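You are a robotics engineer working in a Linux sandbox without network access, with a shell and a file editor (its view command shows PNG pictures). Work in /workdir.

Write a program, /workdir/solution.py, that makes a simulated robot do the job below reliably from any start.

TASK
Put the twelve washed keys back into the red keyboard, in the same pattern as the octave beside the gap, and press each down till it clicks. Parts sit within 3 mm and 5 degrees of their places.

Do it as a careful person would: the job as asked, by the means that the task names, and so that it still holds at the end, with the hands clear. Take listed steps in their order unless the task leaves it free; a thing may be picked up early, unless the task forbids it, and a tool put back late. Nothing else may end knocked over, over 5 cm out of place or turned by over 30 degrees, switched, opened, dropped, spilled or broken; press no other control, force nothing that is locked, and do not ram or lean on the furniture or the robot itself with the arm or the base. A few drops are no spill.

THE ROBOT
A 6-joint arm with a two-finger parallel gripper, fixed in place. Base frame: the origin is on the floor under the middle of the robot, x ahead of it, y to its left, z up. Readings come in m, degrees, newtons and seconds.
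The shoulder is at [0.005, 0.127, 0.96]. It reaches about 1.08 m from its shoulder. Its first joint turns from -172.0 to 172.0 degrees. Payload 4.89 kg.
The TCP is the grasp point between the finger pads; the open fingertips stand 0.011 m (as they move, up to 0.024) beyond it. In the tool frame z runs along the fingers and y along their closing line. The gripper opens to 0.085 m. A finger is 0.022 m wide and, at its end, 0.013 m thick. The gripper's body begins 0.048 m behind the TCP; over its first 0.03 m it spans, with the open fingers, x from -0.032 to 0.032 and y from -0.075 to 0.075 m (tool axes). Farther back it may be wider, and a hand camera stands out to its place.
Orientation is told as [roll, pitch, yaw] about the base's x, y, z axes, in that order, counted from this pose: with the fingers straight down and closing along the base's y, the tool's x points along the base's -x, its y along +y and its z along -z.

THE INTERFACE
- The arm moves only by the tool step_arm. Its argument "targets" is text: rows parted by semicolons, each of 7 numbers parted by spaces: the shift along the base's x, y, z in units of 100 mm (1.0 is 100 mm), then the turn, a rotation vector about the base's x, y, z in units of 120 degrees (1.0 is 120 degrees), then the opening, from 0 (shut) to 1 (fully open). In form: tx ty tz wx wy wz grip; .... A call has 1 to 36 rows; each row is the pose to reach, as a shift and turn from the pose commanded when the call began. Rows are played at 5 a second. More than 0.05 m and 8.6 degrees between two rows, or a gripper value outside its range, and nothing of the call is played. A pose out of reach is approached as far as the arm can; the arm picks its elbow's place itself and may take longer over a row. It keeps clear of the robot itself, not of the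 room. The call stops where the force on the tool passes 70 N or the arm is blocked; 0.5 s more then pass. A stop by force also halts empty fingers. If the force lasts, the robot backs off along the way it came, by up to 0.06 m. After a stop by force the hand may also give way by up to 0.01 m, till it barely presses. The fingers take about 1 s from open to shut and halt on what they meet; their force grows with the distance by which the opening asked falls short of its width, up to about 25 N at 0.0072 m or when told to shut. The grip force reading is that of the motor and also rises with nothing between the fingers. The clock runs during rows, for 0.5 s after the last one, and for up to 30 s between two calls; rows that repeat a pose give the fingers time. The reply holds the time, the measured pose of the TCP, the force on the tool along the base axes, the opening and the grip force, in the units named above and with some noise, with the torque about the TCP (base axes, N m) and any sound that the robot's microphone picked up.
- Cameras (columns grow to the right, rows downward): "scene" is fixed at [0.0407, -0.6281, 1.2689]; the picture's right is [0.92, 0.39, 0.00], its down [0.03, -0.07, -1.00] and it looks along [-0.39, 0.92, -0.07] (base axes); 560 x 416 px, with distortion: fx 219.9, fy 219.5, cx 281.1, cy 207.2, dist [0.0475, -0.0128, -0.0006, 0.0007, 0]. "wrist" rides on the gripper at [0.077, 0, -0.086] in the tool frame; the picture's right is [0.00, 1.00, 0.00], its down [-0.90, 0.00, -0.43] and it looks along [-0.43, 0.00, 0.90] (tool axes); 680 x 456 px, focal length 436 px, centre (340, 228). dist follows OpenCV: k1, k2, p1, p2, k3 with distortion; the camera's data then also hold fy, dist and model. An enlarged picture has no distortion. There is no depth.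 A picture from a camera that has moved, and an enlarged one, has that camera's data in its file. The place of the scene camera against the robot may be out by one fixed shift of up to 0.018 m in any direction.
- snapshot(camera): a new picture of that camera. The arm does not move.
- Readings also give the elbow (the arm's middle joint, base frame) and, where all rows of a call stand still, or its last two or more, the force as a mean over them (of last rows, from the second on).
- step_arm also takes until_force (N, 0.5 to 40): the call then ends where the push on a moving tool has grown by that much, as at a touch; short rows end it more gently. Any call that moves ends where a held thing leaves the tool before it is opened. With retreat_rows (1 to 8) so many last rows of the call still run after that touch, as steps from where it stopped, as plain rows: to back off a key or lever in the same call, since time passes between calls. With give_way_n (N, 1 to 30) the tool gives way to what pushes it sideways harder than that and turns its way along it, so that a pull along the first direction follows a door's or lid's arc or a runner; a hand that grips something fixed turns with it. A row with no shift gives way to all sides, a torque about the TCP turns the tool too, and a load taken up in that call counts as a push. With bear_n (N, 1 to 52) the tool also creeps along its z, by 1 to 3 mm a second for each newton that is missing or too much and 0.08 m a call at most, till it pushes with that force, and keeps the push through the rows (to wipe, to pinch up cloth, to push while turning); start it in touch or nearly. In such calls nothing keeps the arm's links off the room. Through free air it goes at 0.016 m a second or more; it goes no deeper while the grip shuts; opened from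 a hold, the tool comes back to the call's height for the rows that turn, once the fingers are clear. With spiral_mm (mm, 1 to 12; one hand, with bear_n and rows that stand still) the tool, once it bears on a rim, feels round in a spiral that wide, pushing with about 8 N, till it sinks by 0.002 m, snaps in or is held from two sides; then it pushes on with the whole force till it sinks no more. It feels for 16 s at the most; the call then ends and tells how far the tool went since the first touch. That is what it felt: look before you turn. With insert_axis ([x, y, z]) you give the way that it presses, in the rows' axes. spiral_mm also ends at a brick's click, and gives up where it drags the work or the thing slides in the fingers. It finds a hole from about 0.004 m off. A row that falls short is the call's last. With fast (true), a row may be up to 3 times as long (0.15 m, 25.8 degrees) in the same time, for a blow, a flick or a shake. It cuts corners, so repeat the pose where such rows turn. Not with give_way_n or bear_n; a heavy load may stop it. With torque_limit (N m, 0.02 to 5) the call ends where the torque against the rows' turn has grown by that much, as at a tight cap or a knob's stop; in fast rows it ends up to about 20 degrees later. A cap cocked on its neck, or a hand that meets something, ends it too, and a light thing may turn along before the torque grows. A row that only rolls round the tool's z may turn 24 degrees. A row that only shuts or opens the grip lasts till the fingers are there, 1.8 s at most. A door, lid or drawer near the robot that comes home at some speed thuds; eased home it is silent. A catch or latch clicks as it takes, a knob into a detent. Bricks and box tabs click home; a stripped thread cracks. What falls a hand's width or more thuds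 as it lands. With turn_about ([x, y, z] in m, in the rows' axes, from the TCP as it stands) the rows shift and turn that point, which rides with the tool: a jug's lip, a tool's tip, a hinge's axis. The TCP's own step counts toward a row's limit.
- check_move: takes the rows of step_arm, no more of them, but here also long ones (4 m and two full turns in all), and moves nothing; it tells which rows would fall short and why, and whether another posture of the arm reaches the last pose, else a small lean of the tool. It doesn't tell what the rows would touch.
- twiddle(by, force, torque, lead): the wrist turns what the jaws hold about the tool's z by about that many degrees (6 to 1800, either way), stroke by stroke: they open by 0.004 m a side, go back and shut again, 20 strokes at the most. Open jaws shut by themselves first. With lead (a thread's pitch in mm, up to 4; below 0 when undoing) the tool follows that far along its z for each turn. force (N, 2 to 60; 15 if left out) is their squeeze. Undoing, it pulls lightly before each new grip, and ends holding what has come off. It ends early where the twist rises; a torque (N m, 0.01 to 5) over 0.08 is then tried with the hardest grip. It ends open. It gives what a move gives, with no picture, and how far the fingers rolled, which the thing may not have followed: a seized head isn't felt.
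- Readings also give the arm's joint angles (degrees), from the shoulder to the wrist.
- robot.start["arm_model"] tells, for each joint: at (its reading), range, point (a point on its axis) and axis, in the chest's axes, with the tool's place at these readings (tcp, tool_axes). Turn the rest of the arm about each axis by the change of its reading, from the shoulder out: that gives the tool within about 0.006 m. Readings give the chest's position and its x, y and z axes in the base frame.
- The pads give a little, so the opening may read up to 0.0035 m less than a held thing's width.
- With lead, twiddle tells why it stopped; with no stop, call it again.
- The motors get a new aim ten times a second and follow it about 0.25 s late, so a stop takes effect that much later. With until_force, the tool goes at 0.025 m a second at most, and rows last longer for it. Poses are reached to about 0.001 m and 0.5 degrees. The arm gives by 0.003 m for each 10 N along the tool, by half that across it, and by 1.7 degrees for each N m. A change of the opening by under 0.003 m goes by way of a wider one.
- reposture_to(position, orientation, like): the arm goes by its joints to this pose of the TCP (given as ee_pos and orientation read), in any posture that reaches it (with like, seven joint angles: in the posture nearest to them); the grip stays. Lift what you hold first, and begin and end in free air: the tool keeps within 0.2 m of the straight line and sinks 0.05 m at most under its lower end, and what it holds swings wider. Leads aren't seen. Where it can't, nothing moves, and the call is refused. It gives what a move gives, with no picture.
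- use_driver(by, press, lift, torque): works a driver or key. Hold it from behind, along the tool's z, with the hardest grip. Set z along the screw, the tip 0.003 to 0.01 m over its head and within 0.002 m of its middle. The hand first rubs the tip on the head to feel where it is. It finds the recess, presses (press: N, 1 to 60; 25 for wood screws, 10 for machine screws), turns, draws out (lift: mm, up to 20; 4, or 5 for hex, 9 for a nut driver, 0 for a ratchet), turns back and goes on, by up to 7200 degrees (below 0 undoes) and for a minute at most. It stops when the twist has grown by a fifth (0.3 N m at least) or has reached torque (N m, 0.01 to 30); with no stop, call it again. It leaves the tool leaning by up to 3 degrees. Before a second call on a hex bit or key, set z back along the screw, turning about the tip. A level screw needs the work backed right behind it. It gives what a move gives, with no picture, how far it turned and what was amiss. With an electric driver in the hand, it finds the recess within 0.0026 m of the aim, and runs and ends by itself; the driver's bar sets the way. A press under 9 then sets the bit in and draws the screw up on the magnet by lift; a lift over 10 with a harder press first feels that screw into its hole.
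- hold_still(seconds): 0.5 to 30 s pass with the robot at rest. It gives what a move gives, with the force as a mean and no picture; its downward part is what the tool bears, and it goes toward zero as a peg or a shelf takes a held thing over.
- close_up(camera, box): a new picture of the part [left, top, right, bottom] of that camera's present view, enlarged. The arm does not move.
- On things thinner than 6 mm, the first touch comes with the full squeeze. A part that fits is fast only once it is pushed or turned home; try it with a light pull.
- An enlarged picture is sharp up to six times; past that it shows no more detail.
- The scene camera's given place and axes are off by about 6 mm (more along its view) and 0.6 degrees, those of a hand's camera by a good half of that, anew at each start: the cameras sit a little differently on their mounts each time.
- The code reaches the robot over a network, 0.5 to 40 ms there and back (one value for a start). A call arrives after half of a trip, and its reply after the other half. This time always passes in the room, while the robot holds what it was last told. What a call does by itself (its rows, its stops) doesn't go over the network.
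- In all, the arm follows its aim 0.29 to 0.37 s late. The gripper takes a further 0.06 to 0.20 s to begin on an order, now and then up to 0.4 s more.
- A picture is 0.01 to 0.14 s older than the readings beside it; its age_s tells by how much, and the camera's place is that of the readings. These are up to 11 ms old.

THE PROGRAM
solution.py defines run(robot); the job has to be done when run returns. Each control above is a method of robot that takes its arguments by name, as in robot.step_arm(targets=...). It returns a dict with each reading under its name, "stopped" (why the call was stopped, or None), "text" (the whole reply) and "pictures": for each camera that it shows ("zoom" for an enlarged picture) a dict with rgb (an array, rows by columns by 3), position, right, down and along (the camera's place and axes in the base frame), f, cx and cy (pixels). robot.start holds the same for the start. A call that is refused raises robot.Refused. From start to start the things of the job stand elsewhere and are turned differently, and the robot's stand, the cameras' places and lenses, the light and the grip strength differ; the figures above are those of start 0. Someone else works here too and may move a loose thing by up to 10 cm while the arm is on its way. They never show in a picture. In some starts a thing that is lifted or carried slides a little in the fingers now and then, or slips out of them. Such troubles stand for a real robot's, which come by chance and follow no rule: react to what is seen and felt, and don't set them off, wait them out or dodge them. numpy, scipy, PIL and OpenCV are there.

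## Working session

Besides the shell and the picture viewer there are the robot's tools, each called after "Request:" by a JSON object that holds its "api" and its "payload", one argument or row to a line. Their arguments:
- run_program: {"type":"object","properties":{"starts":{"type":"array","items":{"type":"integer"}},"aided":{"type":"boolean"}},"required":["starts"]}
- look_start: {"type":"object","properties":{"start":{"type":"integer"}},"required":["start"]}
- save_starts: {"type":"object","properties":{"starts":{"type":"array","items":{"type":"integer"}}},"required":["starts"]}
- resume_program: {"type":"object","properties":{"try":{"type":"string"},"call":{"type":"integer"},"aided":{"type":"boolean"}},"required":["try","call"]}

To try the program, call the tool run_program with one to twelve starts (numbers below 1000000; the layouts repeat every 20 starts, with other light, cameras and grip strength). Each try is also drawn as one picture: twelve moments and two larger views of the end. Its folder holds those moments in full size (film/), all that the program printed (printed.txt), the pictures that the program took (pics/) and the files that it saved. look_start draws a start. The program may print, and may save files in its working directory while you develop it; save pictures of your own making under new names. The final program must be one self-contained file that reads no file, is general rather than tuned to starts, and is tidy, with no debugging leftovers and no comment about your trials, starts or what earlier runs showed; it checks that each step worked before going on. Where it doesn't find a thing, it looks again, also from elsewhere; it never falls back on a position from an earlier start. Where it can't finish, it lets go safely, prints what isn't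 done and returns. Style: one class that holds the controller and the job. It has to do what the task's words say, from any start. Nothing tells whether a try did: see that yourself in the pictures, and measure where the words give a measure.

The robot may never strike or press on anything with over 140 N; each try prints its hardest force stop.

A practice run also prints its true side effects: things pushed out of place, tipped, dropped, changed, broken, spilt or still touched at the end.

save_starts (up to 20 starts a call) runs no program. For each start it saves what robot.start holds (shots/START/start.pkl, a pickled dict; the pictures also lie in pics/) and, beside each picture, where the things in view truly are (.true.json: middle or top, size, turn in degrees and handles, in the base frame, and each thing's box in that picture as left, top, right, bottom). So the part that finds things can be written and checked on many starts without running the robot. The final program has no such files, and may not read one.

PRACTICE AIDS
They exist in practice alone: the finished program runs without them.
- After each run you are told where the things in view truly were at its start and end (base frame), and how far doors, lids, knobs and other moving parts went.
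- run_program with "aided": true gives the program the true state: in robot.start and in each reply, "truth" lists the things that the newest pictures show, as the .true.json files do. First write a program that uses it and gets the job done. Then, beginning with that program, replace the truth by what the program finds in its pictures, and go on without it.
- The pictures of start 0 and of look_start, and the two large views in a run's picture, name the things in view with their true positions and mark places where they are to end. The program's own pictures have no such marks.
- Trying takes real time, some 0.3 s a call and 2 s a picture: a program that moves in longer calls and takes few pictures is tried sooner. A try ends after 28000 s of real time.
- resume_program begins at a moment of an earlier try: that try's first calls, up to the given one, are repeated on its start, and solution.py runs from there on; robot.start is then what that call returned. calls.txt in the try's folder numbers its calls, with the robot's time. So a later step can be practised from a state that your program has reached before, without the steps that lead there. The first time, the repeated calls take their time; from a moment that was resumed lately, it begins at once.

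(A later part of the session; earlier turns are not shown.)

```bash
cd /workdir/dev; sed -n 1,380p p2.py
```

```text
class Setback(Exception):
    """A step did not work out."""


class KeyFitter:
    """Drives the arm and does the job."""

    def __init__(self, robot):
        self.robot, self.reply = robot, robot.start
        self.opening = 0.0
        arm = robot.start["arm_model"]
        joints = np.array(arm["point"]) * 1000
        self.axis = joints[0, :2] + np.array(robot.start["chest position"][:2]) * 1000
        self.wrist_aside = (joints[5] - joints[0]) @ arm["axis"][1]
        self.wrist_length = (joints[5] - np.array(arm["tcp"]) * 1000) @ np.negative(arm["axis"][6])
        self.given_mount = np.linalg.inv(self.tool) @ camera_pose(robot.start["pictures"]["wrist"])
        self.mount = self.given_mount
        self.keyboard = self.tray = None
        self.grips = {}  # for each slot in reach, the tool's pose in its key's axes
        self.held = None  # the key in the fingers, in the tool's axes
        self.loose = []  # the keys known to lie about
        self.home = []  # the slots whose keys have clicked
        self.clicked = False
        self.on_whites = True  # the colour of the keys that are being put in

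    # The arm.

    @property
    def tool(self):
        return pose(np.array(self.reply["ee_pos"]) * 1000, turn("xyz", *self.reply["orientation"]) @ TOOL_DOWN)

    @property
    def gap(self):
        return self.reply["opening"] * 1000

    def bearing(self, point):
        return heading(point[:2] - self.axis)

    def end_joints(self, tool):
        """The angles of the first and the last joint with the tool at this pose."""
        wrist = apply(tool, -self.wrist_length * Z)
        radius = max(np.linalg.norm(wrist[:2] - self.axis), abs(self.wrist_aside))
        first = self.bearing(wrist) - np.degrees(np.arcsin(self.wrist_aside / radius))
        return first, heading((turn("z", first) @ Y @ tool[:3, :3])[1::-1])

    def rows(self, steps):
        return "; ".join(" ".join(f"{value:.5f}" for value in (*step[:3] / 100, *step[3:] / 120, self.opening / FULL_OPENING))
                         for step in np.array(steps, float))

    def play(self, steps, **options):
        """Plays steps (shift and rotation vector from the pose at the start); tells whether all were played."""
        self.reply = self.robot.step_arm(targets=self.rows(steps), **options)
        self.clicked |= any(word in str(self.reply.get("heard")) for word in ("snap", "click"))
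        if self.held and (self.gap < 5 or "left the tool" in str(self.reply["stopped"])):
            self.held = None
            raise Setback("the key slipped out of the fingers")
        return not self.reply["stopped"]

    def path(self, target, pace):
        """Steps to the target that turn the way round that the last joint allows; far out, a turn bows inward."""
        start = self.tool
        (first, _), (new_first, new_last) = self.end_joints(start), self.end_joints(target)
        spin = wrap(new_first - first) + self.reply["joint angles"][-1] - new_last
        spin += wrap(heading(target[:3, 1]) - heading(start[:3, 1]) - spin)
        lean = Rotation.from_matrix(turn("z", -spin) @ target[:3, :3] @ start[:3, :3].T).as_rotvec(degrees=True)
        shift = target[:3, 3] - start[:3, 3]
        far = max(np.linalg.norm(end[:2, 3] - self.axis) for end in (start, target)) > FAR
        bow = turn("z", self.bearing(start[:3, 3] + shift / 2)) @ -X * min(2 * abs(spin), 180) * far
        count = int(max((np.linalg.norm(shift) + 4 * np.linalg.norm(bow)) / pace, (abs(spin) + np.linalg.norm(lean)) / 8)) + 1
        return [pose(s * shift + 4 * s * (1 - s) * bow, turn("z", s * spin) @ nudge(np.r_[0, 0, 0, s * lean])[:3, :3])
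                for s in np.arange(count + 1) / count]

    def can_reach(self, target):
        path, steps = self.path(target, 120), [np.zeros(6)]
        for where in path[:0:-max(1, len(path) // 10)][::-1]:
            step = offset(path[0], where)
            if np.linalg.norm(step[3:] - steps[-1][3:]) > 180:
                step[3:] *= 1 - 360 / np.linalg.norm(step[3:])
            steps.append(step)
        return "would fall short" not in self.robot.check_move(targets=self.rows(steps[1:]))["text"]

    def well_in_reach(self, target):
        return self.can_reach(pose(turn("z", self.bearing(target[:3, 3])) @ X * REACH_MARGIN) @ target)

    def reaching(self, tool):
        """This upright pose of the shut fingers, leant outward as far as the arm's reach asks."""
        for lean in (0, 15, 30, 45):
            target = tipped(tool, turn("z", self.bearing(tool[:3, 3])) @ -Y, lean)
            if self.well_in_reach(target):
                return target
        raise Setback("a place is out of the arm's reach")

    def awkward(self, tool):
        """Whether at this pose the fingers point back at the robot, or its last joint is near its end."""
        first, last = self.end_joints(tool)
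        return turn("z", first) @ X @ tool[:3, 2] < -0.3 or abs(last) > WRIST_LIMIT

    def move(self, target, pace=40.0):
        for _ in range(4):
            path = self.path(target, pace)
            for first in range(0, len(path) - 1, 20):
                start = path[first]
                steps = [np.r_[where[:3, 3] - start[:3, 3], offset(np.eye(4), where @ np.linalg.inv(start))[3:]]
                         for where in path[first + 1:first + 21]]
                if not self.play(steps + steps[-1:] * 3):
                    raise Setback(f"the arm was stopped ({self.reply['stopped']})")
            miss = offset(self.tool, target)
            if np.linalg.norm(miss[:3]) < 6 and np.linalg.norm(miss[3:]) < 2:
                return
        raise Setback("a place is out of the arm's reach")

    def align(self, target, across, along):
        """Moves to the target, again and again till the arm's scatter leaves it close enough."""
        for attempt in range(12):
            self.move(raised(target, attempt % 2))
            miss = offset(target, raised(self.tool, target[2, 3] - self.tool[2, 3]))
            if (abs(miss) / (1 + attempt / 12) < (along, across, along, 0.4, 0.4, 0.4)).all():
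                return

    def lift_to(self, z):
        """Goes straight up, unless the tool is that high already."""
        for _ in range(3):
            rise = z - self.tool[2, 3]
            if rise < 1.5:
                return
            if not self.play(np.linspace(0, (0, 0, rise, 0, 0, 0), int(rise / 20) + 2)[1:]):
                raise Setback(f"the arm was stopped ({self.reply['stopped']})")

    def push(self, shift, force, pace):
        """Goes by this shift, or till the push has grown by the force; tells whether it was stopped."""
        steps = np.linspace(0, (*shift, 0, 0, 0), min(int(np.linalg.norm(shift) / pace) + 2, 35))[1:]
        return not self.play([*steps, steps[-1]], until_force=force)

    def lower_to(self, z, force, pace=2.0):
        """Goes straight down to this height or to a touch, which is felt twice to be sure of it."""
        touched = False
        for _ in range(5):
            start = self.tool[2, 3]
            if start < z + 0.8:
                return
            touched, again = self.push((z - start) * Z, force, pace), touched
            if touched and again and start - self.tool[2, 3] < 1:
                return

    def line_up(self, target, way):
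        """Takes out what the arm's scatter has left between the tool and the target along this way."""
        for _ in range(4):
            miss = (target[:3, 3] - self.tool[:3, 3]) @ way
            if abs(miss) < 1.1 or self.push(0.8 * miss * way, 4, 2):
                return

    def set_fingers(self, opening):
        self.opening = float(np.clip(opening, 0, FULL_OPENING))
        self.play(np.zeros((3, 6)))

    def safe_height(self, target):
        """The height from which the hand and its key clear everything on their way to the target."""
        points = np.vstack([hand_points(self.opening), self.held.corners if self.held else np.zeros(3)])
        hanging = max(-(points @ (step @ self.tool)[2, :3]).min() for step in self.path(target, np.inf))
        return hanging + max([self.keyboard[2, 3] + TRAVEL_CLEARANCE] + [key.corners[:, 2].max() + 12 for key in self.loose])

    def hover(self, target):
        """Goes to the target, or to the safe height over it if that is higher."""
        z = self.safe_height(target)
        self.lift_to(z)
        self.move(raised(target, max(z - target[2, 3], 0)))

    # Looking.

    def look(self):
        picture = self.robot.snapshot(camera="wrist")["pictures"]["wrist"]
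        tool = pose(self.tool[:3, 3], camera_pose(picture)[:3, :3] @ self.given_mount[:3, :3].T)
        return make_view(picture, tool, self.mount, self.gap)

    def viewpoint(self, point, distance, swing=0.0, lean=0.0, roll=0.0):
        """The tool's pose that shows the point above the fingers, from the robot's side."""
        axes = turn("ZYX", self.bearing(point) + swing, -lean, roll) @ TOOL_DOWN
        return pose(point - axes @ apply(self.mount, (0, -0.15 * distance, distance)), axes)

    def look_from(self, point, distance, swing, lean, roll):
        """A list of one view from about this side, counted from square to the keyboard; empty if out of reach."""
        square = wrap(2 * (heading(self.keyboard[:, 1]) - self.bearing(point))) / 2
        for extra in (0, 15, 30):
            target = self.viewpoint(point, distance, (square + swing) * (1 - extra / 45), lean + extra, roll)
            if self.can_reach(target):
                self.hover(target)
                return [self.look()]
        return []

    def look_round(self, point, distance):
        """Views of the point from four sides, with the fingers shut."""
        self.lift_to(self.safe_height(self.tool))
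        self.opening = 0
        return [view for lean, roll in ROUND_VIEWS for view in self.look_from(point, distance, 0, lean, roll)]

    def look_from_above(self, point):
        """A wide view of the point, from over everything that stands on the desk."""
        self.lift_to(LOOKOUT_HEIGHT)
        while abs(swing := wrap(self.bearing(point) - self.bearing(self.tool[:3, 3]))) > 60:
            yaw = self.bearing(self.tool[:3, 3]) + 50 * np.sign(swing)
            self.move(pose((*self.axis, LOOKOUT_HEIGHT), turn("z", yaw)) @ pose((500, 0, 0), TOOL_DOWN))
        for lean in (0, 10, 20, 30, 40):
            near, far = (self.viewpoint(point, distance, lean=lean) for distance in (0, 1))
            target = self.viewpoint(point, (LOOKOUT_HEIGHT - near[2, 3]) / (far[2, 3] - near[2, 3]), lean=lean)
            if self.can_reach(target):
                self.move(target)
                break
        return self.look()

    # The keyboard and the tray.

    @property
    def desk(self):
        return self.keyboard[2, 3] + DESK_LEVEL

    def dot_indices(self):
        return [*FIXED_DOTS, *(NOTES.index(slot) for slot in self.home if slot in WHITE)]

    def find_keyboard(self):
        """Looks at whatever is red, then all round, till the row of coloured dots shows."""
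        start = self.bearing(self.tool[:3, 3])
        places = [self.keyboard[:3, 3]] if self.keyboard is not None else []
        places += red_patches(scene_view(self.robot.snapshot(camera="scene")["pictures"]["scene"]))[:3]
        for yaw in sorted(range(-150, 151, 30), key=lambda yaw: abs(yaw - start)):
            places.append(np.array([*self.axis, DESK_GUESS]) + turn("z", yaw) @ (750, 0, 0))
        for place in places:
            for _ in range(3):
                view = self.look_from_above(place)
                keyboard = find_dot_row(view, self.dot_indices())
                if keyboard is not None:
                    self.keyboard = keyboard
                    return view
                patches = red_patches(view)
                if not patches or np.linalg.norm(patches[0] - place) < 40:
                    break
                place = patches[0]
        raise Setback("the keyboard is nowhere to be seen")

    def match_dots(self, view):
        """The keyboard's dots that show where they should: their places on it, and their pixels."""
        places, pixels = [], []
        for dot in find_dots(view, self.keyboard[2, 3]):
            place = apply(np.linalg.inv(self.keyboard), dot.point)
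            index = round(place[0] / PITCH)
            if index in self.dot_indices() and np.hypot(place[0] - index * PITCH, place[1]) < 10 \
                    and dot.note == NOTES[index % 7] and abs(dot.radius - DOT_RADIUS) < 1:
                places.append((index * PITCH, 0, 0))
                pixels.append(dot.pixel)
        return np.reshape(places, (-1, 3)), np.reshape(pixels, (-1, 2))

    def calibrate(self, first_view):
        """Finds the camera's true mount and the keyboard's pose together, from several sides."""
        views = [first_view]
        for x, distance, swing, lean, roll in CALIBRATION_VIEWS:
            views += self.look_from(apply(self.keyboard, (x, 0, 0)), distance, swing, lean, roll)
        sightings = [(view, *self.match_dots(view)) for view in views]
        if sum(len(places) >= 4 for _, places, _ in sightings) < 4:
            return False

        def solution(x):
            return self.given_mount @ nudge(x[:6]), self.keyboard @ pose(x[6:9], turn("z", x[9]))

        def misses(x):
            mount, keyboard = solution(x)
            for view in views:
                view.pose = view.tool @ mount
            return np.concatenate([(project(view, apply(keyboard, places)) - pixels).ravel()
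                                   for view, places, pixels in sightings] + [x[:3] / 30, x[3:6] / 5])

        fit = least_squares(misses, np.zeros(10), loss="soft_l1", f_scale=0.3)
        if np.percentile(abs(fit.fun), 90) > 0.8:
            return False
        self.mount, self.keyboard = solution(fit.x)
        return True

    def locate_keyboard(self):
        for _ in range(3):
            if self.calibrate(self.find_keyboard()):
                self.grips = {slot: grip for slot in SLOTS if (grip := self.grip_for(slot)) is not None}
                return
        raise Setback("the keyboard could not be measured")

    def grip_for(self, slot):
        """The most upright and central grip with which the arm reaches this slot, or None."""
        model, place = model_of(slot), self.keyboard @ seat(slot)
        outward = np.sign(place[:2, 1] @ (place[:2, 3] - self.axis))
        for lean, shift in FAR_GRIPS if outward < 0 else ((0, 0), (15, 0)):
            grip = tipped(fingers_at(model.grip + shift * model.length * Y), outward * X, lean)
            if self.well_in_reach(place @ grip):
                return grip
        return None

    def track_keyboard(self, view):
        """Corrects the keyboard's place from a near view; tells whether it is still about where it was."""
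        places, pixels = self.match_dots(view)
        if len(places) < 2:
            return False
        shifts = apply(np.linalg.inv(self.keyboard), on_level(view, pixels, self.keyboard[2, 3])) - places
        shift = np.median(shifts, 0)
        self.keyboard = self.keyboard @ pose(shift)
        return np.linalg.norm(shift) < 3 and np.median(abs(shifts - shift)[:, 1]) < 0.5

    def locate_tray(self):
        """Looks round the keyboard till the whole tray shows."""
        beside = sorted((apply(self.keyboard, (x, y, 0)) for x, y in TRAY_PLACES), key=np.linalg.norm)
        around = [np.array([*self.axis, DESK_GUESS]) + turn("z", self.bearing(self.keyboard[:3, 3]) + yaw) @ (600, 0, 0)
                  for yaw in (0, -40, 40, -80, 80)]
        for place in beside + around:
            for attempt in range(3):
                tray, whole = find_tray(self.look_from_above(place), self.desk)
                if tray is None:
                    break
                if whole or attempt == 2:
                    self.tray = tray
                    return
                place = tray[:3, 3]
        raise Setback("the tray is nowhere to be seen")

    def slide_keyboard(self, start, way, distance):
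        """Slides the keyboard with the shut fingers, from a place and along a way that are given in its axes."""
        self.opening = 0
        tools = [self.keyboard @ fingers_at(np.array(start), -Z, np.cross(up, way)) for up in (Z, -Z)]
        tool, way = self.reaching(min(tools, key=self.awkward)), self.keyboard[:3, :3] @ way
        self.hover(tool)
        self.lower_to(tool[2, 3], 5, 3)
        if self.tool[2, 3] < tool[2, 3] + 3 and self.push(45 * way, 5, 2):
            self.push(distance * way, 30, 3)
            self.push(-10 * way, 30, 3)
        self.locate_keyboard()

    def draw_near(self):
        """Slides the keyboard nearer while slots are out of reach.

        It at most nudges the tray, and goes only a little further towards the desk's edge than the tray stands.
        """
        for way, hook, _ in SLIDES:
            if len(self.grips) < len(SLOTS) and self.keyboard[:2, :3] @ way @ (self.axis - self.keyboard[:2, 3]) > 0:
                self.locate_tray()
                corners = apply(np.linalg.inv(self.keyboard) @ self.tray, filled(((*TRAY_HALF, 0), (*-TRAY_HALF, 0)), (2, 2, 1)))
                ahead = np.sort(corners @ way) - (np.array(CASE_BLOCKS[0]) @ way).max()
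                self.slide_keyboard(hook, way, np.clip(ahead[0] + TRAY_NUDGE if ahead[0] > -10 else ahead[2] + OVERHANG, 5, 100))

    def put_back(self, place):
        """Slides the keyboard back till it stands about at this pose."""
        middle = pose(np.mean(CASE_BLOCKS[0], 0))
        for way, _, start in SLIDES[::-1] * 2:
            distance = offset(self.keyboard @ middle, place @ middle)[:3] @ -way
            if distance > 15:
                self.slide_keyboard(start, -way, distance)

    def fitted_keys(self):
        """The keys that sit in the keyboard."""
        seats = [(slot, 0) for slot in self.home] + [(slot, -7) for slot in SLOTS] + [("C", 7), ("B", 1)]
        return [Key(model_of(slot), self.keyboard @ pose((shift * PITCH, 0, 0)) @ seat(slot)) for slot, shift in seats]

    def floors(self):
        return [(self.tray, (-2000, -2000, -99), (2000, 2000, 0)), (self.tray, (*-TRAY_HALF, -99), (*TRAY_HALF, TRAY_FLOOR))]

    def obstacles(self, but=None):
        """Blocks for the keyboard, the tray's rim and all known keys but one."""
        blocks = [(self.keyboard, low, high) for low, high in CASE_BLOCKS]
        for quarter in range(4):
            x, y = np.roll(TRAY_HALF, quarter)
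            blocks.append((self.tray @ pose(axes=turn("z", 90 * quarter)), (x - 5, -y, 0), (x, y, TRAY_RIM)))
        return blocks + [block for key in self.fitted_keys() + self.loose if key is not but for block in key.blocks]

    def solids(self, but=None):
        return self.floors() + self.obstacles(but)

    def on_tray(self, point):
        return (abs(apply(np.linalg.inv(self.tray), point)[:2]) < TRAY_HALF).all()

    def on_keyboard(self, key):
        low, high = np.array(CASE_BLOCKS[0])[:, :2]
        points = apply(np.linalg.inv(self.keyboard), key.spine)[:, :2]
        return ((low < points) & (points < high)).all(1).any()

    # Finding the loose keys.
```

```bash
cd /workdir/dev; sed -n 381,740p p2.py
```

```text
    def missing(self):
        """The models of the keys that are neither home nor known to lie about."""
        models = [model_of(slot) for slot in SLOTS if slot not in self.home]
        for key in self.loose:
            models.pop([model is key.model for model in models].index(True))
        return models

    def lacks(self, model):
        return any(other is model for other in self.missing())

    def is_new(self, key):
        """Whether a key of this kind is missing and nothing else is known to be in its place."""
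        return self.lacks(key.model) and not key.overlaps(self.solids())

    def note_key(self, key, least):
        """Adds a new key to the known ones if it scores enough; a doubtful one has to rest on something."""
        rests = clearance(apply(key.pose, key.model.points), self.solids()).min() < 3
        if key.score > (least if rests else 0.75) and self.is_new(key):
            self.loose.append(key)

    def examine(self, point, distance):
        """Looks at a place from four sides, checks the keys known there and adds the upright ones; gives the views."""
        views = self.look_round(point, distance)
        for tray, whole in (find_tray(view, self.desk) for view in views[:1]):
            self.tray = tray if whole else self.tray
        for key in list(self.loose):
            if np.linalg.norm(key.middle - point) < 0.6 * distance and key.shows_in(views, 0.9):
                self.loose.remove(key)
                self.note_key(best_fit(views, key.model, [key.pose], self.solids()), 0.55)
        for view in views:
            for dot in find_dots(view, self.keyboard[2, 3]):
                if self.lacks(WHITE[dot.note]):
                    self.note_key(best_fit(views, WHITE[dot.note], white_from_dot(view, dot), self.solids(), False), 0.65)
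            for guess in (Key(BLACK, bar) for bar in dark_bars(view, self.desk + TRAY_FLOOR + BLACK_HEIGHT)):
                if self.on_tray(guess.middle) and guess.shows_in(views, 0.9) and self.is_new(guess):
                    self.note_key(best_fit(views, BLACK, [guess.pose], self.solids(), False), 0.65)
        return views

    def seek(self, point, distance):
        """Examines a place for missing keys of the colour in hand, however they lie, and looks closer at any find."""
        views = self.examine(point, distance)
        models = list({model.note: model for model in self.missing() if model.white == self.on_whites}.values())
        if len(views) < 2 or not models:
            return
        bars = unexplained_bars(views, models[0], self.fitted_keys() + self.loose, point, self.desk + np.arange(12, 80, 6))
        found = [best_fit(views, model, [where for bar in bars for where in lying_poses(model, bar)], self.solids())
                 for model in models]
        for key in sorted(found, key=lambda key: -key.score):
            self.note_key(key, 0.45)
            if key in self.loose:
                self.examine(key.middle, 280)

    def search(self):
        """Looks over the tray, the keyboard and the desk round them; tells whether a missing key turned up."""
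        count = len(self.missing())
        self.locate_tray()
        middle, slots = self.tray[:3, 3], apply(self.keyboard, (70, 50, DESK_LEVEL))
        places = [middle, (middle + slots) / 2, slots]
        places += [apply(self.tray, (x, y, 0)) for x, y in product((-120, 120), (-110, 110))]
        for place in places:
            self.seek(place + 25 * Z, 420 if place is middle else 330)
            if len(self.missing()) < count:
                return True
        return False

    # Taking and setting down.

    def take(self, key, grip, width):
        """Comes down on a key and closes the fingers, with the tool at the pose grip in the axes of the key laid flat."""
        target, spread = key.varied(roll=key.roll) @ grip, key.spread(width)
        rise = key.corners[:, 2].max() + 4 - apply(target, hand_points(width))[:, 2].min()
        self.opening = spread + 8
        self.align(raised(target, rise), 0.6, 1.0)
        self.lower_to(target[2, 3], 5, 3)
        if self.tool[2, 3] > target[2, 3] + 2:
            raise Setback("the fingers met something beside the key")
        self.set_fingers(0)
        if not width - 2.5 < self.gap < spread + 2.5:
            raise Setback("the fingers did not close on the key")
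        self.held = Key(key.model, np.linalg.inv(grip @ pose(offset(target, self.tool)[:3] * (X + Z))))

    def let_go(self):
        self.held = None
        self.set_fingers(self.gap + 6)

    @staticmethod
    def room_for(key, grip, width, solids):
        """How far the open hand stays from the solids when it takes a key, or that key as it is lifted."""
        hand = apply(key.varied(roll=key.roll) @ grip, hand_points(key.spread(width) + 8))
        return clearance(np.vstack([hand, key.spine + 20 * Z]), solids).min()

    def free_grips(self, key, then, solids):
        """The grips, the best first, that are free both where a key lies and once its axis then points down."""
        choices, solids = [], nearby(solids, key.spine, 70)
        for grip, width, merit in grips(key.model, key.down, then):
            target = key.varied(roll=key.roll) @ grip
            above_floor = (key.model.corners @ then).max() - (apply(grip, hand_points(width + 8)) @ then).max()
            firm = abs(key.roll) < 10 or (apply(grip, TIP * Z) - key.model.middle) @ key.down > 0
            room = self.room_for(key, grip, width, solids) if firm and above_floor > 1 else 0
            if room > 0.8 and not self.awkward(target):
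                camera_inward = target[:2, 0] @ (self.axis - key.middle[:2]) > 0
                choices.append((merit + 2 * min(room, 2) + camera_inward, grip, width))
        return [choice[1:] for choice in sorted(choices, key=lambda choice: -choice[0])]

    @staticmethod
    def next_down(model, down):
        """The axis to turn down next: a key that lies on a wrong side gets upright by way of its foot."""
        return -Z if down[1] or down[2] < 0 else model.foot

    def free_place(self, then):
        """A pose on the tray for the held key, with its axis then down, that leaves room for the next grip."""
        model, obstacles = self.held.model, self.obstacles()
        level = Rotation.align_vectors([-Z], [then])[0].as_matrix()
        standing = pose((0, 0, (model.corners @ then).max()), level) @ pose(then * (then @ model.middle) - model.middle)
        grip, onward = np.linalg.inv(self.held.pose), self.next_down(model, then)
        tools = grip, fingers_at(model.grip) if (then == onward).all() else next(grips(model, then, onward))[0]
        body = np.vstack([filled(block, (3, 9, 3)) for block in model.blocks])
        choices = []
        for x, y, yaw in product(range(-120, 121, 20), range(-80, 81, 20), range(0, 360, 15)):
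            where = self.tray @ pose((x, y, TRAY_FLOOR), turn("z", yaw)) @ standing
            if not any(self.awkward(where @ tool) for tool in tools):
                choices.append((min(clearance(apply(where, body), obstacles).min(), 25) - np.hypot(x, y) / 50, where))
        hands = np.vstack([apply(tool, hand_points(self.gap + 8)) for tool in tools])
        choices = [(min(room, clearance(apply(where, hands), obstacles).min() + 8), where)
                   for room, where in sorted(choices, key=lambda choice: -choice[0])[:150]]
        for _, where in sorted(choices, key=lambda choice: -choice[0])[:30]:
            if all(self.can_reach(where @ tool) for tool in tools):
                return where
        raise Setback("the tray has no free place in reach")

    def set_down(self, then):
        """Sets the held key down on the tray with its axis then pointing down."""
        self.lift_to(self.safe_height(self.tool))
        key = Key(self.held.model, self.free_place(then))
        target = key.pose @ np.linalg.inv(self.held.pose)
        self.hover(target)
        self.align(raised(target, 16), 1.5, 1.5)
        self.lower_to(target[2, 3] - 4, 3, 1.5)
        self.let_go()
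        self.loose.append(key)
        return key

    def rearrange(self, key):
        """Brings a key one step nearer to standing upright and free on the tray; tells whether it could."""
        steady = abs(key.roll) < 10 and not self.on_keyboard(key)
        for then in (self.next_down(key.model, key.down), key.down) if steady else (key.down,):
            for grip, width in self.free_grips(key, then, self.solids(key))[:4]:
                if self.can_reach(key.pose @ grip):
                    self.hover(key.varied(roll=key.roll) @ grip)
                    self.loose.remove(key)
                    self.take(key, grip, width)
                    self.seek(self.set_down(then).middle, 280)
                    return True
        return False

    def pushing_pose(self, key, path, solids):
        """A pose for the shut fingers, behind a key or else on top of it, that stays free along this path; or None."""
        top = pose((*key.middle[:2], key.corners[:, 2].max()), turn("z", heading(path[-1])))
        behind = apply(np.linalg.inv(top), key.corners)[:, 0].min() - FINGER_THICKNESS - 3
        middle = key.middle[2] - top[2, 3]
        places = (behind, middle - 2), (behind, middle + 2.5), (0, -2)
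        for (x, z), y, spin in product(places, (0, -4, 4, -8, 8), range(0, 360, 90)):
            tool = top @ pose((x, y, z), turn("z", spin)) @ fingers_at(np.zeros(3))
            swept = np.vstack(apply(tool, hand_points(0)) + path[::2, None])
            if not self.awkward(tool) and clearance(swept, nearby(solids, swept, 1)).min() > 0.5:
                return tool
        return None

    def shove(self, key):
        """Slides a hemmed-in key to where it can be taken; tells whether there was a way."""
        solids, body = self.solids(key), apply(key.pose, key.model.points) + Z
        slack = min(clearance(body, solids).min(), 0) - 2.5
        for length, where, spin in product(range(10, 140, 10), (key.pose, self.keyboard), range(0, 360, 90)):
            way = turn("z", heading(where[:, 1]) + spin) @ X
            path, moved = np.linspace(0, length * way, length // 5 + 1), Key(key.model, pose(length * way) @ key.pose)
            if clearance(np.vstack(body + path[:, None]), solids).min() < slack:
                continue
            if self.free_grips(moved, key.down, solids) and (tool := self.pushing_pose(key, path, solids)) is not None:
                self.hover(tool)
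                self.align(raised(tool, 20), 1, 1)
                self.lower_to(min(tool[2, 3], key.middle[2] + 2.5 + TIP), 3, 1.5)
                self.push((length + 10) * way, 10, 4)
                self.loose[self.loose.index(key)] = moved
                self.seek(moved.middle, 280)
                return True
        return False

    # Putting a key in.

    def is_ready(self, key, grip):
        """Whether a key stands upright, with room for this grip."""
        return (key.pose[2, 2] > 0.97 and abs(key.roll) < 5 and abs(self.end_joints(key.pose @ grip)[1]) < WRIST_LIMIT
                and self.room_for(key, grip, key.model.width, self.solids(key)) > 0.8 and self.can_reach(key.pose @ grip))

    def pick(self, key, grip):
        """Takes an upright key after a near look at it."""
        model = key.model
        self.opening = model.width + 8
        self.hover(key.pose @ grip)
        self.loose.remove(key)
        key = fit_key([self.look()], model, key.pose, (3, 3, .5, .1, .1, 3), (12, 8, 5, 3, 2, 2))
        if key.score < 0.65:
            raise Setback("the key is no longer where it was")
        self.take(key, grip, model.width)

    def measure_held(self, view):
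        """Finds how the key sits in the fingers."""
        model, guess = self.held.model, view.tool @ self.held.pose
        key = fit_key([view], model, guess, (.3, 4, 4, 5, .2, .3), (12, 8, 5, 3, 2, 2))
        if key.score < 0.5:
            raise Setback("the key sits askew in the fingers")
        if (abs(offset(guess @ pose(model.grip), key.pose @ pose(model.grip))[1:4]) < (1.2, 2, 1.5)).all():
            key = fit_key([view], model, guess, (.3, .5, .03, .03, .03, .3))
        self.held = Key(model, np.linalg.inv(view.tool) @ key.pose)

    def insert(self, slot):
        """Lowers the held key onto its posts and lets go."""
        white = self.held.model.white
        for _ in range(4):
            self.hover(self.keyboard @ seat(slot) @ np.linalg.inv(self.held.pose) @ pose((0 if white else 15, 0, 0)))
            view = self.look()
            self.measure_held(view)
            if not self.track_keyboard(view):
                raise Setback("the keyboard is no longer where it was")
            goal = self.keyboard @ seat(slot) @ np.linalg.inv(self.held.pose)
            self.align(raised(goal, WHITE_HEIGHT + BLACK_RISE + 3), 0.3, 0.5)
            floor = self.keyboard[2, 3] + 0.7 - lowest_tip(goal[:3, :3])[2]
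            self.lower_to(floor, 4)
            if self.tool[2, 3] < max(goal[2, 3] + POST_HEIGHT + 4, floor + 1.5):
                self.line_up(goal, self.keyboard[:3, 1])
                self.let_go()
                return
        raise Setback("the key would not go into its slot")

    def press(self, slot, looks_home=False):
        """Presses the key with shut fingers till it clicks, or just once if it looks home already."""
        model = model_of(slot)
        x = model.grip[0] + {"C": 2, "F": 2, "E": -2, "B": -2}.get(slot, 0)
        for y, force in ((0, 14), (-25, 18), (25, 18), (0, 28)):
            top = self.reaching(self.keyboard @ seat(slot) @ fingers_at((x, model.grip[1] + y, 0)))
            self.lift_to(self.safe_height(top))
            self.opening = 0
            self.hover(top)
            self.move(raised(top, POST_HEIGHT + 6))
            self.push((top[2, 3] - self.tool[2, 3] - force / 1.6) * Z, force, 1.5)
            if (self.clicked or looks_home) and self.tool[2, 3] < top[2, 3] + 2:
                self.home.append(slot)
                return
        raise Setback("the key did not click")

    # The job.

    def next_step(self, slots):
        """Puts a key into one of these slots, or does what has to come first."""
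        if self.missing():
            self.examine(apply(self.tray, 25 * Z), 420)
        keys = sorted(self.loose, key=lambda key: np.linalg.norm(key.middle - self.keyboard[:3, 3]))
        pairs = [(slot, key) for slot in slots for key in keys if key.model is model_of(slot)]
        self.clicked = False
        for slot, key in pairs:
            miss = abs(offset(self.keyboard @ seat(slot), key.pose))
            if (miss < (1.5, 2, POST_HEIGHT + 2, 6, 5, 1.5)).all():
                self.loose.remove(key)
                return self.press(slot, (miss[2:4] < 1).all())
        in_way = [key for key in keys if self.on_keyboard(key)]
        for slot, key in pairs:
            if all(other is key for other in in_way) and self.is_ready(key, self.grips[slot]):
                self.pick(key, self.grips[slot])
                self.insert(slot)
                return self.press(slot)
        wanted = [key for _, key in pairs]
        beside = [key for key in keys if any(nearby(key.blocks, other.spine, 30) for other in in_way + wanted)]
        for stuck in (in_way, wanted, beside):
            if any(map(self.rearrange, stuck)) or any(map(self.shove, stuck)):
                return
        if pairs or not self.search():
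            raise Setback("no key can be taken" if pairs else "a key is nowhere to be seen")

    def free_hand(self):
        """Sets down or lets go what the fingers hold; gives the place on the desk that the hand is over then."""
        if self.held:
            self.set_down(Key(self.held.model, self.tool @ self.held.pose).down)
        elif not self.opening:
            self.let_go()
        return apply(self.tool, TIP * Z) * (X + Y) + (self.desk + 25) * Z

    def recover(self):
        """Frees the hand, makes sure of the keyboard, looks at the place where the hand was and for any lost key."""
        place = self.free_hand()
        if not self.track_keyboard(self.look_from_above(self.keyboard[:3, 3])):
            self.locate_keyboard()
        self.seek(place, 330)
        if any(model.white == self.on_whites for model in self.missing()):
            self.search()

    def fill(self, slots):
        """Fills these slots, and recovers from setbacks on the way."""
        self.on_whites = slots[0] in WHITE
        setbacks, upset = 0, False
        for _ in range(STEP_LIMIT):
            todo = [slot for slot in slots if slot in self.grips and slot not in self.home]
            if not todo or setbacks > SETBACK_LIMIT:
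                return
            try:
                if upset:
                    self.recover()
                upset = False
                self.next_step(np.roll(todo, -setbacks).tolist())
            except (Setback, self.robot.Refused) as setback:
                print(f"Setback: {setback}.")
                setbacks, upset = setbacks + 1, True

    def review(self):
        """Looks over the finished octave and presses again any key that stands proud."""
        views = self.look_round(apply(self.keyboard, (70, 50, 0)), 280)
        for slot in list(self.home) if views else ():
            where = self.keyboard @ seat(slot)
            key = fit_key(views, model_of(slot), where, (1, 1, 4, 2, 1, 1))
            if key.score > 0.3 and key.pose[2, 3] > where[2, 3] + 2:
                self.home.remove(slot)
                self.press(slot, looks_home=True)

    def withdraw(self):
        """Lets go of any key, on the tray or else just where it is, and takes the hand clear."""
        try:
            if self.tray is not None:
                self.free_hand()
        except (Setback, self.robot.Refused):
            if self.held:
                self.held = None
                self.lower_to(self.desk + TIP, 3)
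                self.let_go()
        self.play(np.linspace(0, (0, 0, 100, 0, 0, 0), 6)[1:])

    def run(self):
        try:
            self.locate_keyboard()
            first_place, too_far = self.keyboard, len(self.grips) < len(SLOTS)
            self.draw_near()
            self.search()
            self.fill(NOTES)
            self.examine(np.mean([key.middle for key in self.loose] or [self.tray[:3, 3]], 0), 280)
            self.fill(list(BLACK_SLOTS))
            self.review()
            if too_far:
                self.put_back(first_place)
        except (Setback, self.robot.Refused) as setback:
            print(f"Stopped: {setback}.")
        self.withdraw()
        todo = [slot for slot in SLOTS if slot not in self.home]
        print(f"Not done: the keys for {', '.join(todo)} are not home." if todo else "All twelve keys are home.")


def run(robot):
    KeyFitter(robot).run()
```

```bash
cd /workdir/dev; cat lg.sh; cat dbg.py; ls /workdir; ls /workdir/runs 2>/dev/null | tail -20; awk 'length>120 {print FILENAME": "FNR": "length}' p1.py p2.py
python3 - <<'E'
import ast,re
s=open('sol.py').read()
t=ast.parse(s)
names=set()
for n in ast.walk(t):
    if isinstance(n,(ast.FunctionDef,ast.ClassDef)): names.add(n.name)
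    if isinstance(n,ast.Name) and isinstance(n.ctx,ast.Store): names.add(n.id)
    if isinstance(n,ast.Attribute) and isinstance(n.ctx,ast.Store): names.add(n.attr)
    if isinstance(n,(ast.Import,ast.ImportFrom)):
        for a in n.names: names.add(a.asname or a.name)
    if isinstance(n,ast.arg): names.add(n.arg)
for n in sorted(names):
    if len(re.findall(r'\b'+n+r'\b',s))<2: print('unused',n)
E
```

```text
#!/bin/sh
# lg.sh RUN [from to]: condensed log
sed -n "${2:-1},${3:-9999}p" /workdir/runs/$1/log.txt | grep -n "DROPPED\|RAISED\|examine\|rearrange\|shove\|set_down\|search\|review\|take\|thud\|cpu" | grep -v "take(.*\[180.   0. -90.\]\|next_step" | cut -c1-${W:-250} | sed 's/-> \[view\([0-9]*\)[^]]*\]/v\1/; s/  */ /g'


# ---------------- development only ----------------
import pickle as _pk, time as _tm, traceback as _tb
import warnings; warnings.simplefilter("ignore")
np.set_printoptions(precision=1, suppress=True, linewidth=200)
_LOG = []
_VIEWS = []
def _log(*a):
    _LOG.append(" ".join(str(x) for x in a))
def _fmt(x):
    if isinstance(x, np.ndarray) and x.shape == (4, 4):
        return "%s%s" % (x[:3, 3], Rotation.from_matrix(x[:3, :3]).as_euler("xyz", degrees=True))
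    if isinstance(x, Key): return _fmt(x.model) + _fmt(x.pose) + "q%.2f" % x.score
    if isinstance(x, SimpleNamespace):
        if hasattr(x, "n"): return "view%d" % x.n
        if hasattr(x, "model"): return _fmt(x.model) + _fmt(x.pose) + ("q%.2f" % x.share if hasattr(x, "share") else "")
        if hasattr(x, "corners"): return next((n for n in WHITE if WHITE[n] is x), "blk")
        return "ns"
    if isinstance(x, (list, tuple)): return "[" + ", ".join(_fmt(y) for y in x) + "]"
    if isinstance(x, (float, np.floating)): return "%.2f" % x
    return str(x)
_QUIET = {"pushing_pose", "well_in_reach", "reaching", "grip_for", "end_joints", "look_round", "rows", "path", "bearing", "viewpoint", "safe_height", "awkward", "obstacles", "floors", "fitted_keys", "on_tray", "on_keyboard", "missing", "is_new", "spot_keys", "room_for", "is_ready", "look_from", "hover", "push", "lacks", "solids", "free_grips", "note_key", "let_go", "fill", "dot_indices", "dot_indices", "play", "look", "match_dots", "fit_black", "can_reach", "move", "lift_to", "note_keys", "run", "__init__"} | set(globals().get("_MORE_QUIET", ()))
_depth = [0]
def _wrap(name, f):
    def g(self, *a, **k):
        at = len(_LOG); _LOG.append(""); _depth[0] += 1; r = "RAISED"
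        head = " " * _depth[0] + "t%.0f %s(%s)" % (self.reply["t"], name, ", ".join(_fmt(x) for x in a))
        if name == "pick": self._g = a[1]
        if name == "line_up": head = " " * _depth[0] + "line_up from %s" % ((self.tool[:3, 3] - a[0][:3, 3]) @ self.keyboard[:3, :3])
        try:
            r = f(self, *a, **k); return r
        except Exception as e:
            r = "RAISED " + repr(e); raise
        finally:
            _depth[0] -= 1; extra = ""
            if name in ("calibrate", "track_keyboard") and self.keyboard is not None:
                extra = " kb " + _fmt(self.keyboard) + (" mount %s" % offset(self.given_mount, self.mount) if name == "calibrate" else "")
            if name in ("measure_held", "pick") and self.held is not None:
                extra = " held-off %s" % offset(np.linalg.inv(self._g) @ pose(self.held.model.grip), self.held.pose @ pose(self.held.model.grip))
            if name == "line_up": extra = " to %s" % ((self.tool[:3, 3] - a[0][:3, 3]) @ self.keyboard[:3, :3])
            if name == "align": extra = " miss %s" % offset(a[0], self.tool)
            if name == "lower_to": extra = " tip-kb %.1f F%s" % (self.tool[2, 3] + lowest_tip(self.tool[:3, :3])[2] - self.keyboard[2, 3], self.reply["wrist_force"])
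            if name == "examine":
                extra = " missing " + "".join(m.note or "#" for m in self.missing()) + " | " + " ".join(_fmt(q) if (q.pose[2, 2] < .995 or not self.on_tray(q.middle) or q.score < .75) else "%s%.2f" % (q.model.note or "#", q.score) for q in self.loose)
                for d in _VIEWS[-4:]: d["fits"] = [(_fmt(q.model), q.pose, q.score) for q in self.loose]
            if name == "locate_keyboard": extra = " leans " + " ".join("%s:%.0f/%.0f" % (q, np.degrees(np.arccos(min(1, -g[2, 2]))), apply(g, TIP * Z)[1]) for q, g in self.grips.items() if g[2, 2] > -.999) + " n=%d" % len(self.grips)
            if name == "locate_tray": extra = " " + _fmt(self.tray)
            if name == "push" : extra = " F%s at %s" % (self.reply["wrist_force"], self.tool[:3, 3])
            if name == "press": extra = " tip-kb %.1f" % (self.tool[2, 3] + lowest_tip(self.tool[:3, :3])[2] - self.keyboard[2, 3])
            if name == "set_fingers": extra = " gap %.1f" % self.gap
            _LOG[at] = head + ("" if r is None else " -> " + _fmt(r)) + extra
    return g
for _n, _f in list(vars(KeyFitter).items()):
    if callable(_f) and not isinstance(_f, staticmethod) and _n not in _QUIET:
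        setattr(KeyFitter, _n, _wrap(_n, _f))
_play = KeyFitter.play
def _play2(self, steps, **k):
    r = _play(self, steps, **k)
    st = self.reply["stopped"]
    if self.reply.get("heard") or (st and "until_force" not in k) or (st and "as much as was asked" not in st):
        _log(" " * _depth[0], " !", self.reply.get("heard", ""), (st or "")[:150])
    return r
KeyFitter.play = _play2
_look = KeyFitter.look
def _look2(self, *a, **k):
    v = _look(self, *a, **k); v.n = len(_VIEWS)
    _VIEWS.append(dict(tool=v.tool, mount=self.mount, gap=self.gap, f=v.f, cx=v.centre[0] + .5, cy=v.centre[1] + .5, keyboard=self.keyboard, home=list(self.home), tray=self.tray, loose=[(_fmt(q.model), q.pose) for q in self.loose],
                       held=None if self.held is None else (_fmt(self.held.model), self.held.pose), png=cv2.imencode(".png", v.rgb.astype(np.uint8))[1]))
    return v
KeyFitter.look = _look2
_fit = fit_key
def fit_key(views, model, guess, *a, **k):
    r = _fit(views, model, guess, *a, **k)
    if len(views) == 1:
        _VIEWS[views[0].n].setdefault("fits", []).append((_fmt(model), r.pose, r.score)); _log(" " * _depth[0], "  fit view%d" % views[0].n, _fmt(r))
    return r
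def run(robot):
    t0 = _tm.process_time()
    try:
        KeyFitter(robot).run()
    except Exception:
        _log(_tb.format_exc()); print(_tb.format_exc()[-600:])
    _log("cpu %.0f views %d" % (_tm.process_time() - t0, len(_VIEWS)))
    open("log.txt", "w").write("\n".join(_LOG) + "\n"); _pk.dump(_VIEWS, open("views.pkl", "wb"))
dev
pics
runs
shots
solution.py
start0
030_start26
030_start33
030_start38
031_start10
031_start14
031_start16
031_start18
032_start14
033_start11
033_start14
033_start9
034_start12
034_start14
034_start9
035_start1
035_start2
035_start3
035_start5
035_start6
035_start7
p1.py: 29: 124
p1.py: 297: 122
p1.py: 301: 124
p1.py: 314: 121
p1.py: 489: 121
p1.py: 537: 121
p1.py: 545: 128
p2.py: 49: 126
p2.py: 71: 126
p2.py: 162: 125
p2.py: 341: 129
p2.py: 343: 129
p2.py: 359: 125
p2.py: 414: 122
p2.py: 426: 123
p2.py: 450: 122
p2.py: 574: 122
```

```bash
cd /workdir/runs; for r in 035_start1 035_start2; do echo == $r; n=$(grep -n "did not close" $r/log.txt | tail -1 | cut -d: -f1); grep -n "DROPPED" $r/log.txt | cut -c1-200; sed -n "$((n-12)),$((n+16))p" $r/log.txt | cut -c1-330 | sed 's/  */ /g'; done; sed -n 305,320p /workdir/dev/p1.py
```

```text
== 035_start1
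38:DROPPED D s=0.66
278:DROPPED G# s=0.25
 t451 lower_to(828.99, 5, 3) tip-kb 47.6 F[0.0, -0.5, -0.1]
 t456 set_fingers(0) gap 13.4
 t457 set_down([-0. -0. -1.]) -> D[342.8 531.5 744.6][ 0. 0. -165.2]q0.00
 t459 free_place([-0. -0. -1.]) -> [342.8 531.5 744.6][ 0. 0. -165.2]
 t469 align([365.1 447.1 769.3][-180. -45. 104.8], 1.50, 1.50) miss [ 1.1 -0.2 1.8 -0.2 -0.1 -0. ]
 t471 lower_to(749.33, 3, 1.50) tip-kb -28.7 F[-0.6, 0.2, 0.7]
 t476 set_fingers(19.40) gap 19.5
 t477 seek([355.5 483.5 734.6], 280)
 t477 examine([355.5 483.5 734.6], 280) -> [view42, view43, view44, view45] missing | #0.91 blk[397.7 602.4 753.8][ -0.5 0. -45.3]q0.71 #0.81 #0.78 #0.89 D1.00
 t493 next_step([D]) -> RAISED Setback('the fingers did not close on the key')
 t493 pick(D[342.8 531.5 744.2][ -0.3 1. -165.5]q1.00, [ 0. 45. 13.7][180. 0. -90.]) -> RAISED Setback('the fingers did not close on the key')
 fit view46 D[342.9 531.5 744.6][ -0.3 1. -165.7]q0.97
 t501 take(D[342.9 531.5 744.6][ -0.3 1. -165.7]q0.97, [ 0. 45. 13.7][180. 0. -90.], 13.20) -> RAISED Setback('the fingers did not close on the key')
 t501 align([354.2 487.9 773.6][180. -0.3 104.3], 0.60, 1.00) miss [ 0.7 0.4 -0.7 -0.2 0. 0.2]
 t505 lower_to(758.09, 5, 3) tip-kb -22.4 F[0.9, -0.5, 0.0]
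 t507 set_fingers(0) gap 0.0
 t509 recover()
 t509 free_hand() -> [354.2 489.6 745.6]
 t509 set_fingers(6.00) gap 6.1
 t511 look_from_above([ 30.9 731.4 756.6]) -> view47
 t521 track_keyboard(view47) -> True kb [ 30. 729.9 756.6][ 0. 0. -39.9]
 t521 seek([354.2 489.6 745.6], 330)
 t521 examine([354.2 489.6 745.6], 330) -> [view48, view49, view50, view51] missing | #0.91 blk[397.7 602.4 753.8][ -0.5 0. -45.3]q0.71 blk[475.1 524.3 753.9][ -0.8 -0.6 -45.2]q0.68 blk[513.8 485.1 753.7][ -0.7 -0.3 -45.3]q0.73 #0.83 D0.93
 t532 next_step([D])
 t532 pick(D[424.3 496.3 743.8][ -0.4 1. -169.9]q0.93, [ 0. 45. 13.7][180. 0. -90.]) held-off [0. 0.7 1. 0. 0. 0. ]
 fit view52 D[424.8 496.7 744.2][ -0.4 1. -170.1]q0.90
 t545 take(D[424.8 496.7 744.2][ -0.4 1. -170.1]q0.90, [ 0. 45. 13.7][180. 0. -90.], 13.20)
 t545 align([432.7 452.3 773.3][180. -0.4 99.9], 0.60, 1.00) miss [ 0.4 0. -1.8 -0.1 -0. 0.2]
 t548 lower_to(757.53, 5, 3) tip-kb -24.5 F[-0.1, -0.4, 0.4]
== 035_start2
20:DROPPED C s=0.95
284:DROPPED A# s=0.07
 fit view26 F[ -4.1 729.2 810. ][ -0.5 -0.2 -47.9]q0.82
 fit view26 F[ -4.2 729.2 809.7][ -0.1 -0.2 -47.9]q0.77
 t215 track_keyboard(view26) -> True kb [-50.3 782.9 756.3][ 0. 0. -48.5]
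 t215 align([ 26.9 763.7 802. ][ 180. 0. -138.7], 0.30, 0.50) miss [-0. -0.2 -1.2 -0.1 -0.2 -0.1]
 t221 lower_to(781.24, 4) tip-kb 0.8 F[0.2, -0.6, -0.1]
 line_up from [ 1.7 0. 12.6] to [ 1.7 0. 12.6]
 t224 set_fingers(18.00) gap 18.3
 t225 press(F) tip-kb -0.4
 ! snap stopped in row 17: the force on the tool changed by as much as was asked; the commanded pose now lies on the row's line, as far along as the tool got
 t233 next_step([G, A, B, C]) -> RAISED Setback('the fingers did not close on the key')
 t233 pick(G[118. 573.4 743.1][ 0.3 0.8 -45. ]q0.99, [-1.5 45. 13.7][180. 0. -90.]) -> RAISED Setback('the fingers did not close on the key')
 fit view27 G[118. 573.3 743.7][ 0.3 0.8 -45. ]q0.95
 t236 take(G[118. 573.3 743.7][ 0.3 0.8 -45. ]q0.95, [-1.5 45. 13.7][180. 0. -90.], 12.00) -> RAISED Setback('the fingers did not close on the key')
 t236 align([148.6 606.2 773.2][ 180. 0.3 -135. ], 0.60, 1.00) miss [-0.6 -0.2 -0.5 -0.2 -0.2 0. ]
 t238 lower_to(757.67, 5, 3) tip-kb -22.2 F[0.9, -0.2, -0.8]
 t240 set_fingers(0) gap 0.1
 t242 recover()
 t242 free_hand() -> [148.8 606.8 745.3]
 t242 set_fingers(6.10) gap 5.8
 t243 look_from_above([-50.3 782.9 756.3]) -> view28
 t250 track_keyboard(view28) -> True kb [-50. 783.4 756.3][ 0. 0. -48.5]
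 t250 seek([148.8 606.8 745.3], 330)
 t250 examine([148.8 606.8 745.3], 330) -> [view29, view30, view31, view32] missing | #0.80 #0.82 #0.89 A1.04 B1.04 blk[293.1 639.7 719.7][173.4 -0.4 134.7]q0.69 #0.85 C1.04 G1.01
 t260 next_step([A, B, C, G])
 t260 pick(A[242.6 449.1 743.6][ 0.6 -0.2 -44.8]q1.04, [ 1.5 45. 13.7][180. 0. -90.]) held-off [ 0. 0.3 -0.7 0. 0. 0. ]
 fit view33 A[242.5 448.9 743.6][ 0.6 -0.2 -45.3]q0.91
 t270 take(A[242.5 448.9 743.6][ 0.6 -0.2 -45.3]q0.91, [ 1.5 45. 13.7][180. 0. -90.], 12.00)
 t270 align([275.5 479.3 773.6][-180. 0.6 -135.3], 0.60, 1.00) miss [-0.9 0.4 -0.2 0.2 -0. -0.1]
 t272 lower_to(757.77, 5, 3) tip-kb -22.3 F[-0.5, 0.1, 0.2]
def find_dots(view, z):
    """The round, coloured stickers on white ground, taken to lie level at about height z."""
    smooth = cv2.GaussianBlur(view.low, (0, 0), 0.6)
    holes = []
    for level in range(40, 250, 12):
        contours, tree = cv2.findContours((smooth > level).astype(np.uint8), cv2.RETR_CCOMP, cv2.CHAIN_APPROX_NONE)
        for contour, links in zip(contours, tree[0] if contours else ()):
            if links[3] >= 0 and 20 <= len(contour) <= 400:
                middle, (short, long), _ = cv2.fitEllipse(contour)
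                if short > max(7, 0.35 * long) and abs(cv2.contourArea(contour) / (np.pi / 4 * short * long) - 1) < 0.06:
                    holes.append((short, np.array(middle), contour[:, 0]))
    dots = []
    for size, middle, contour in sorted(holes, key=lambda hole: -hole[0]):
        if all(np.linalg.norm(dot.pixel - middle) > size / 2 for dot in dots):
            centre = on_level(view, middle, z)
            dot = measure_dot(view, centre, np.linalg.norm(on_level(view, contour, z) - centre, axis=1).mean())
```

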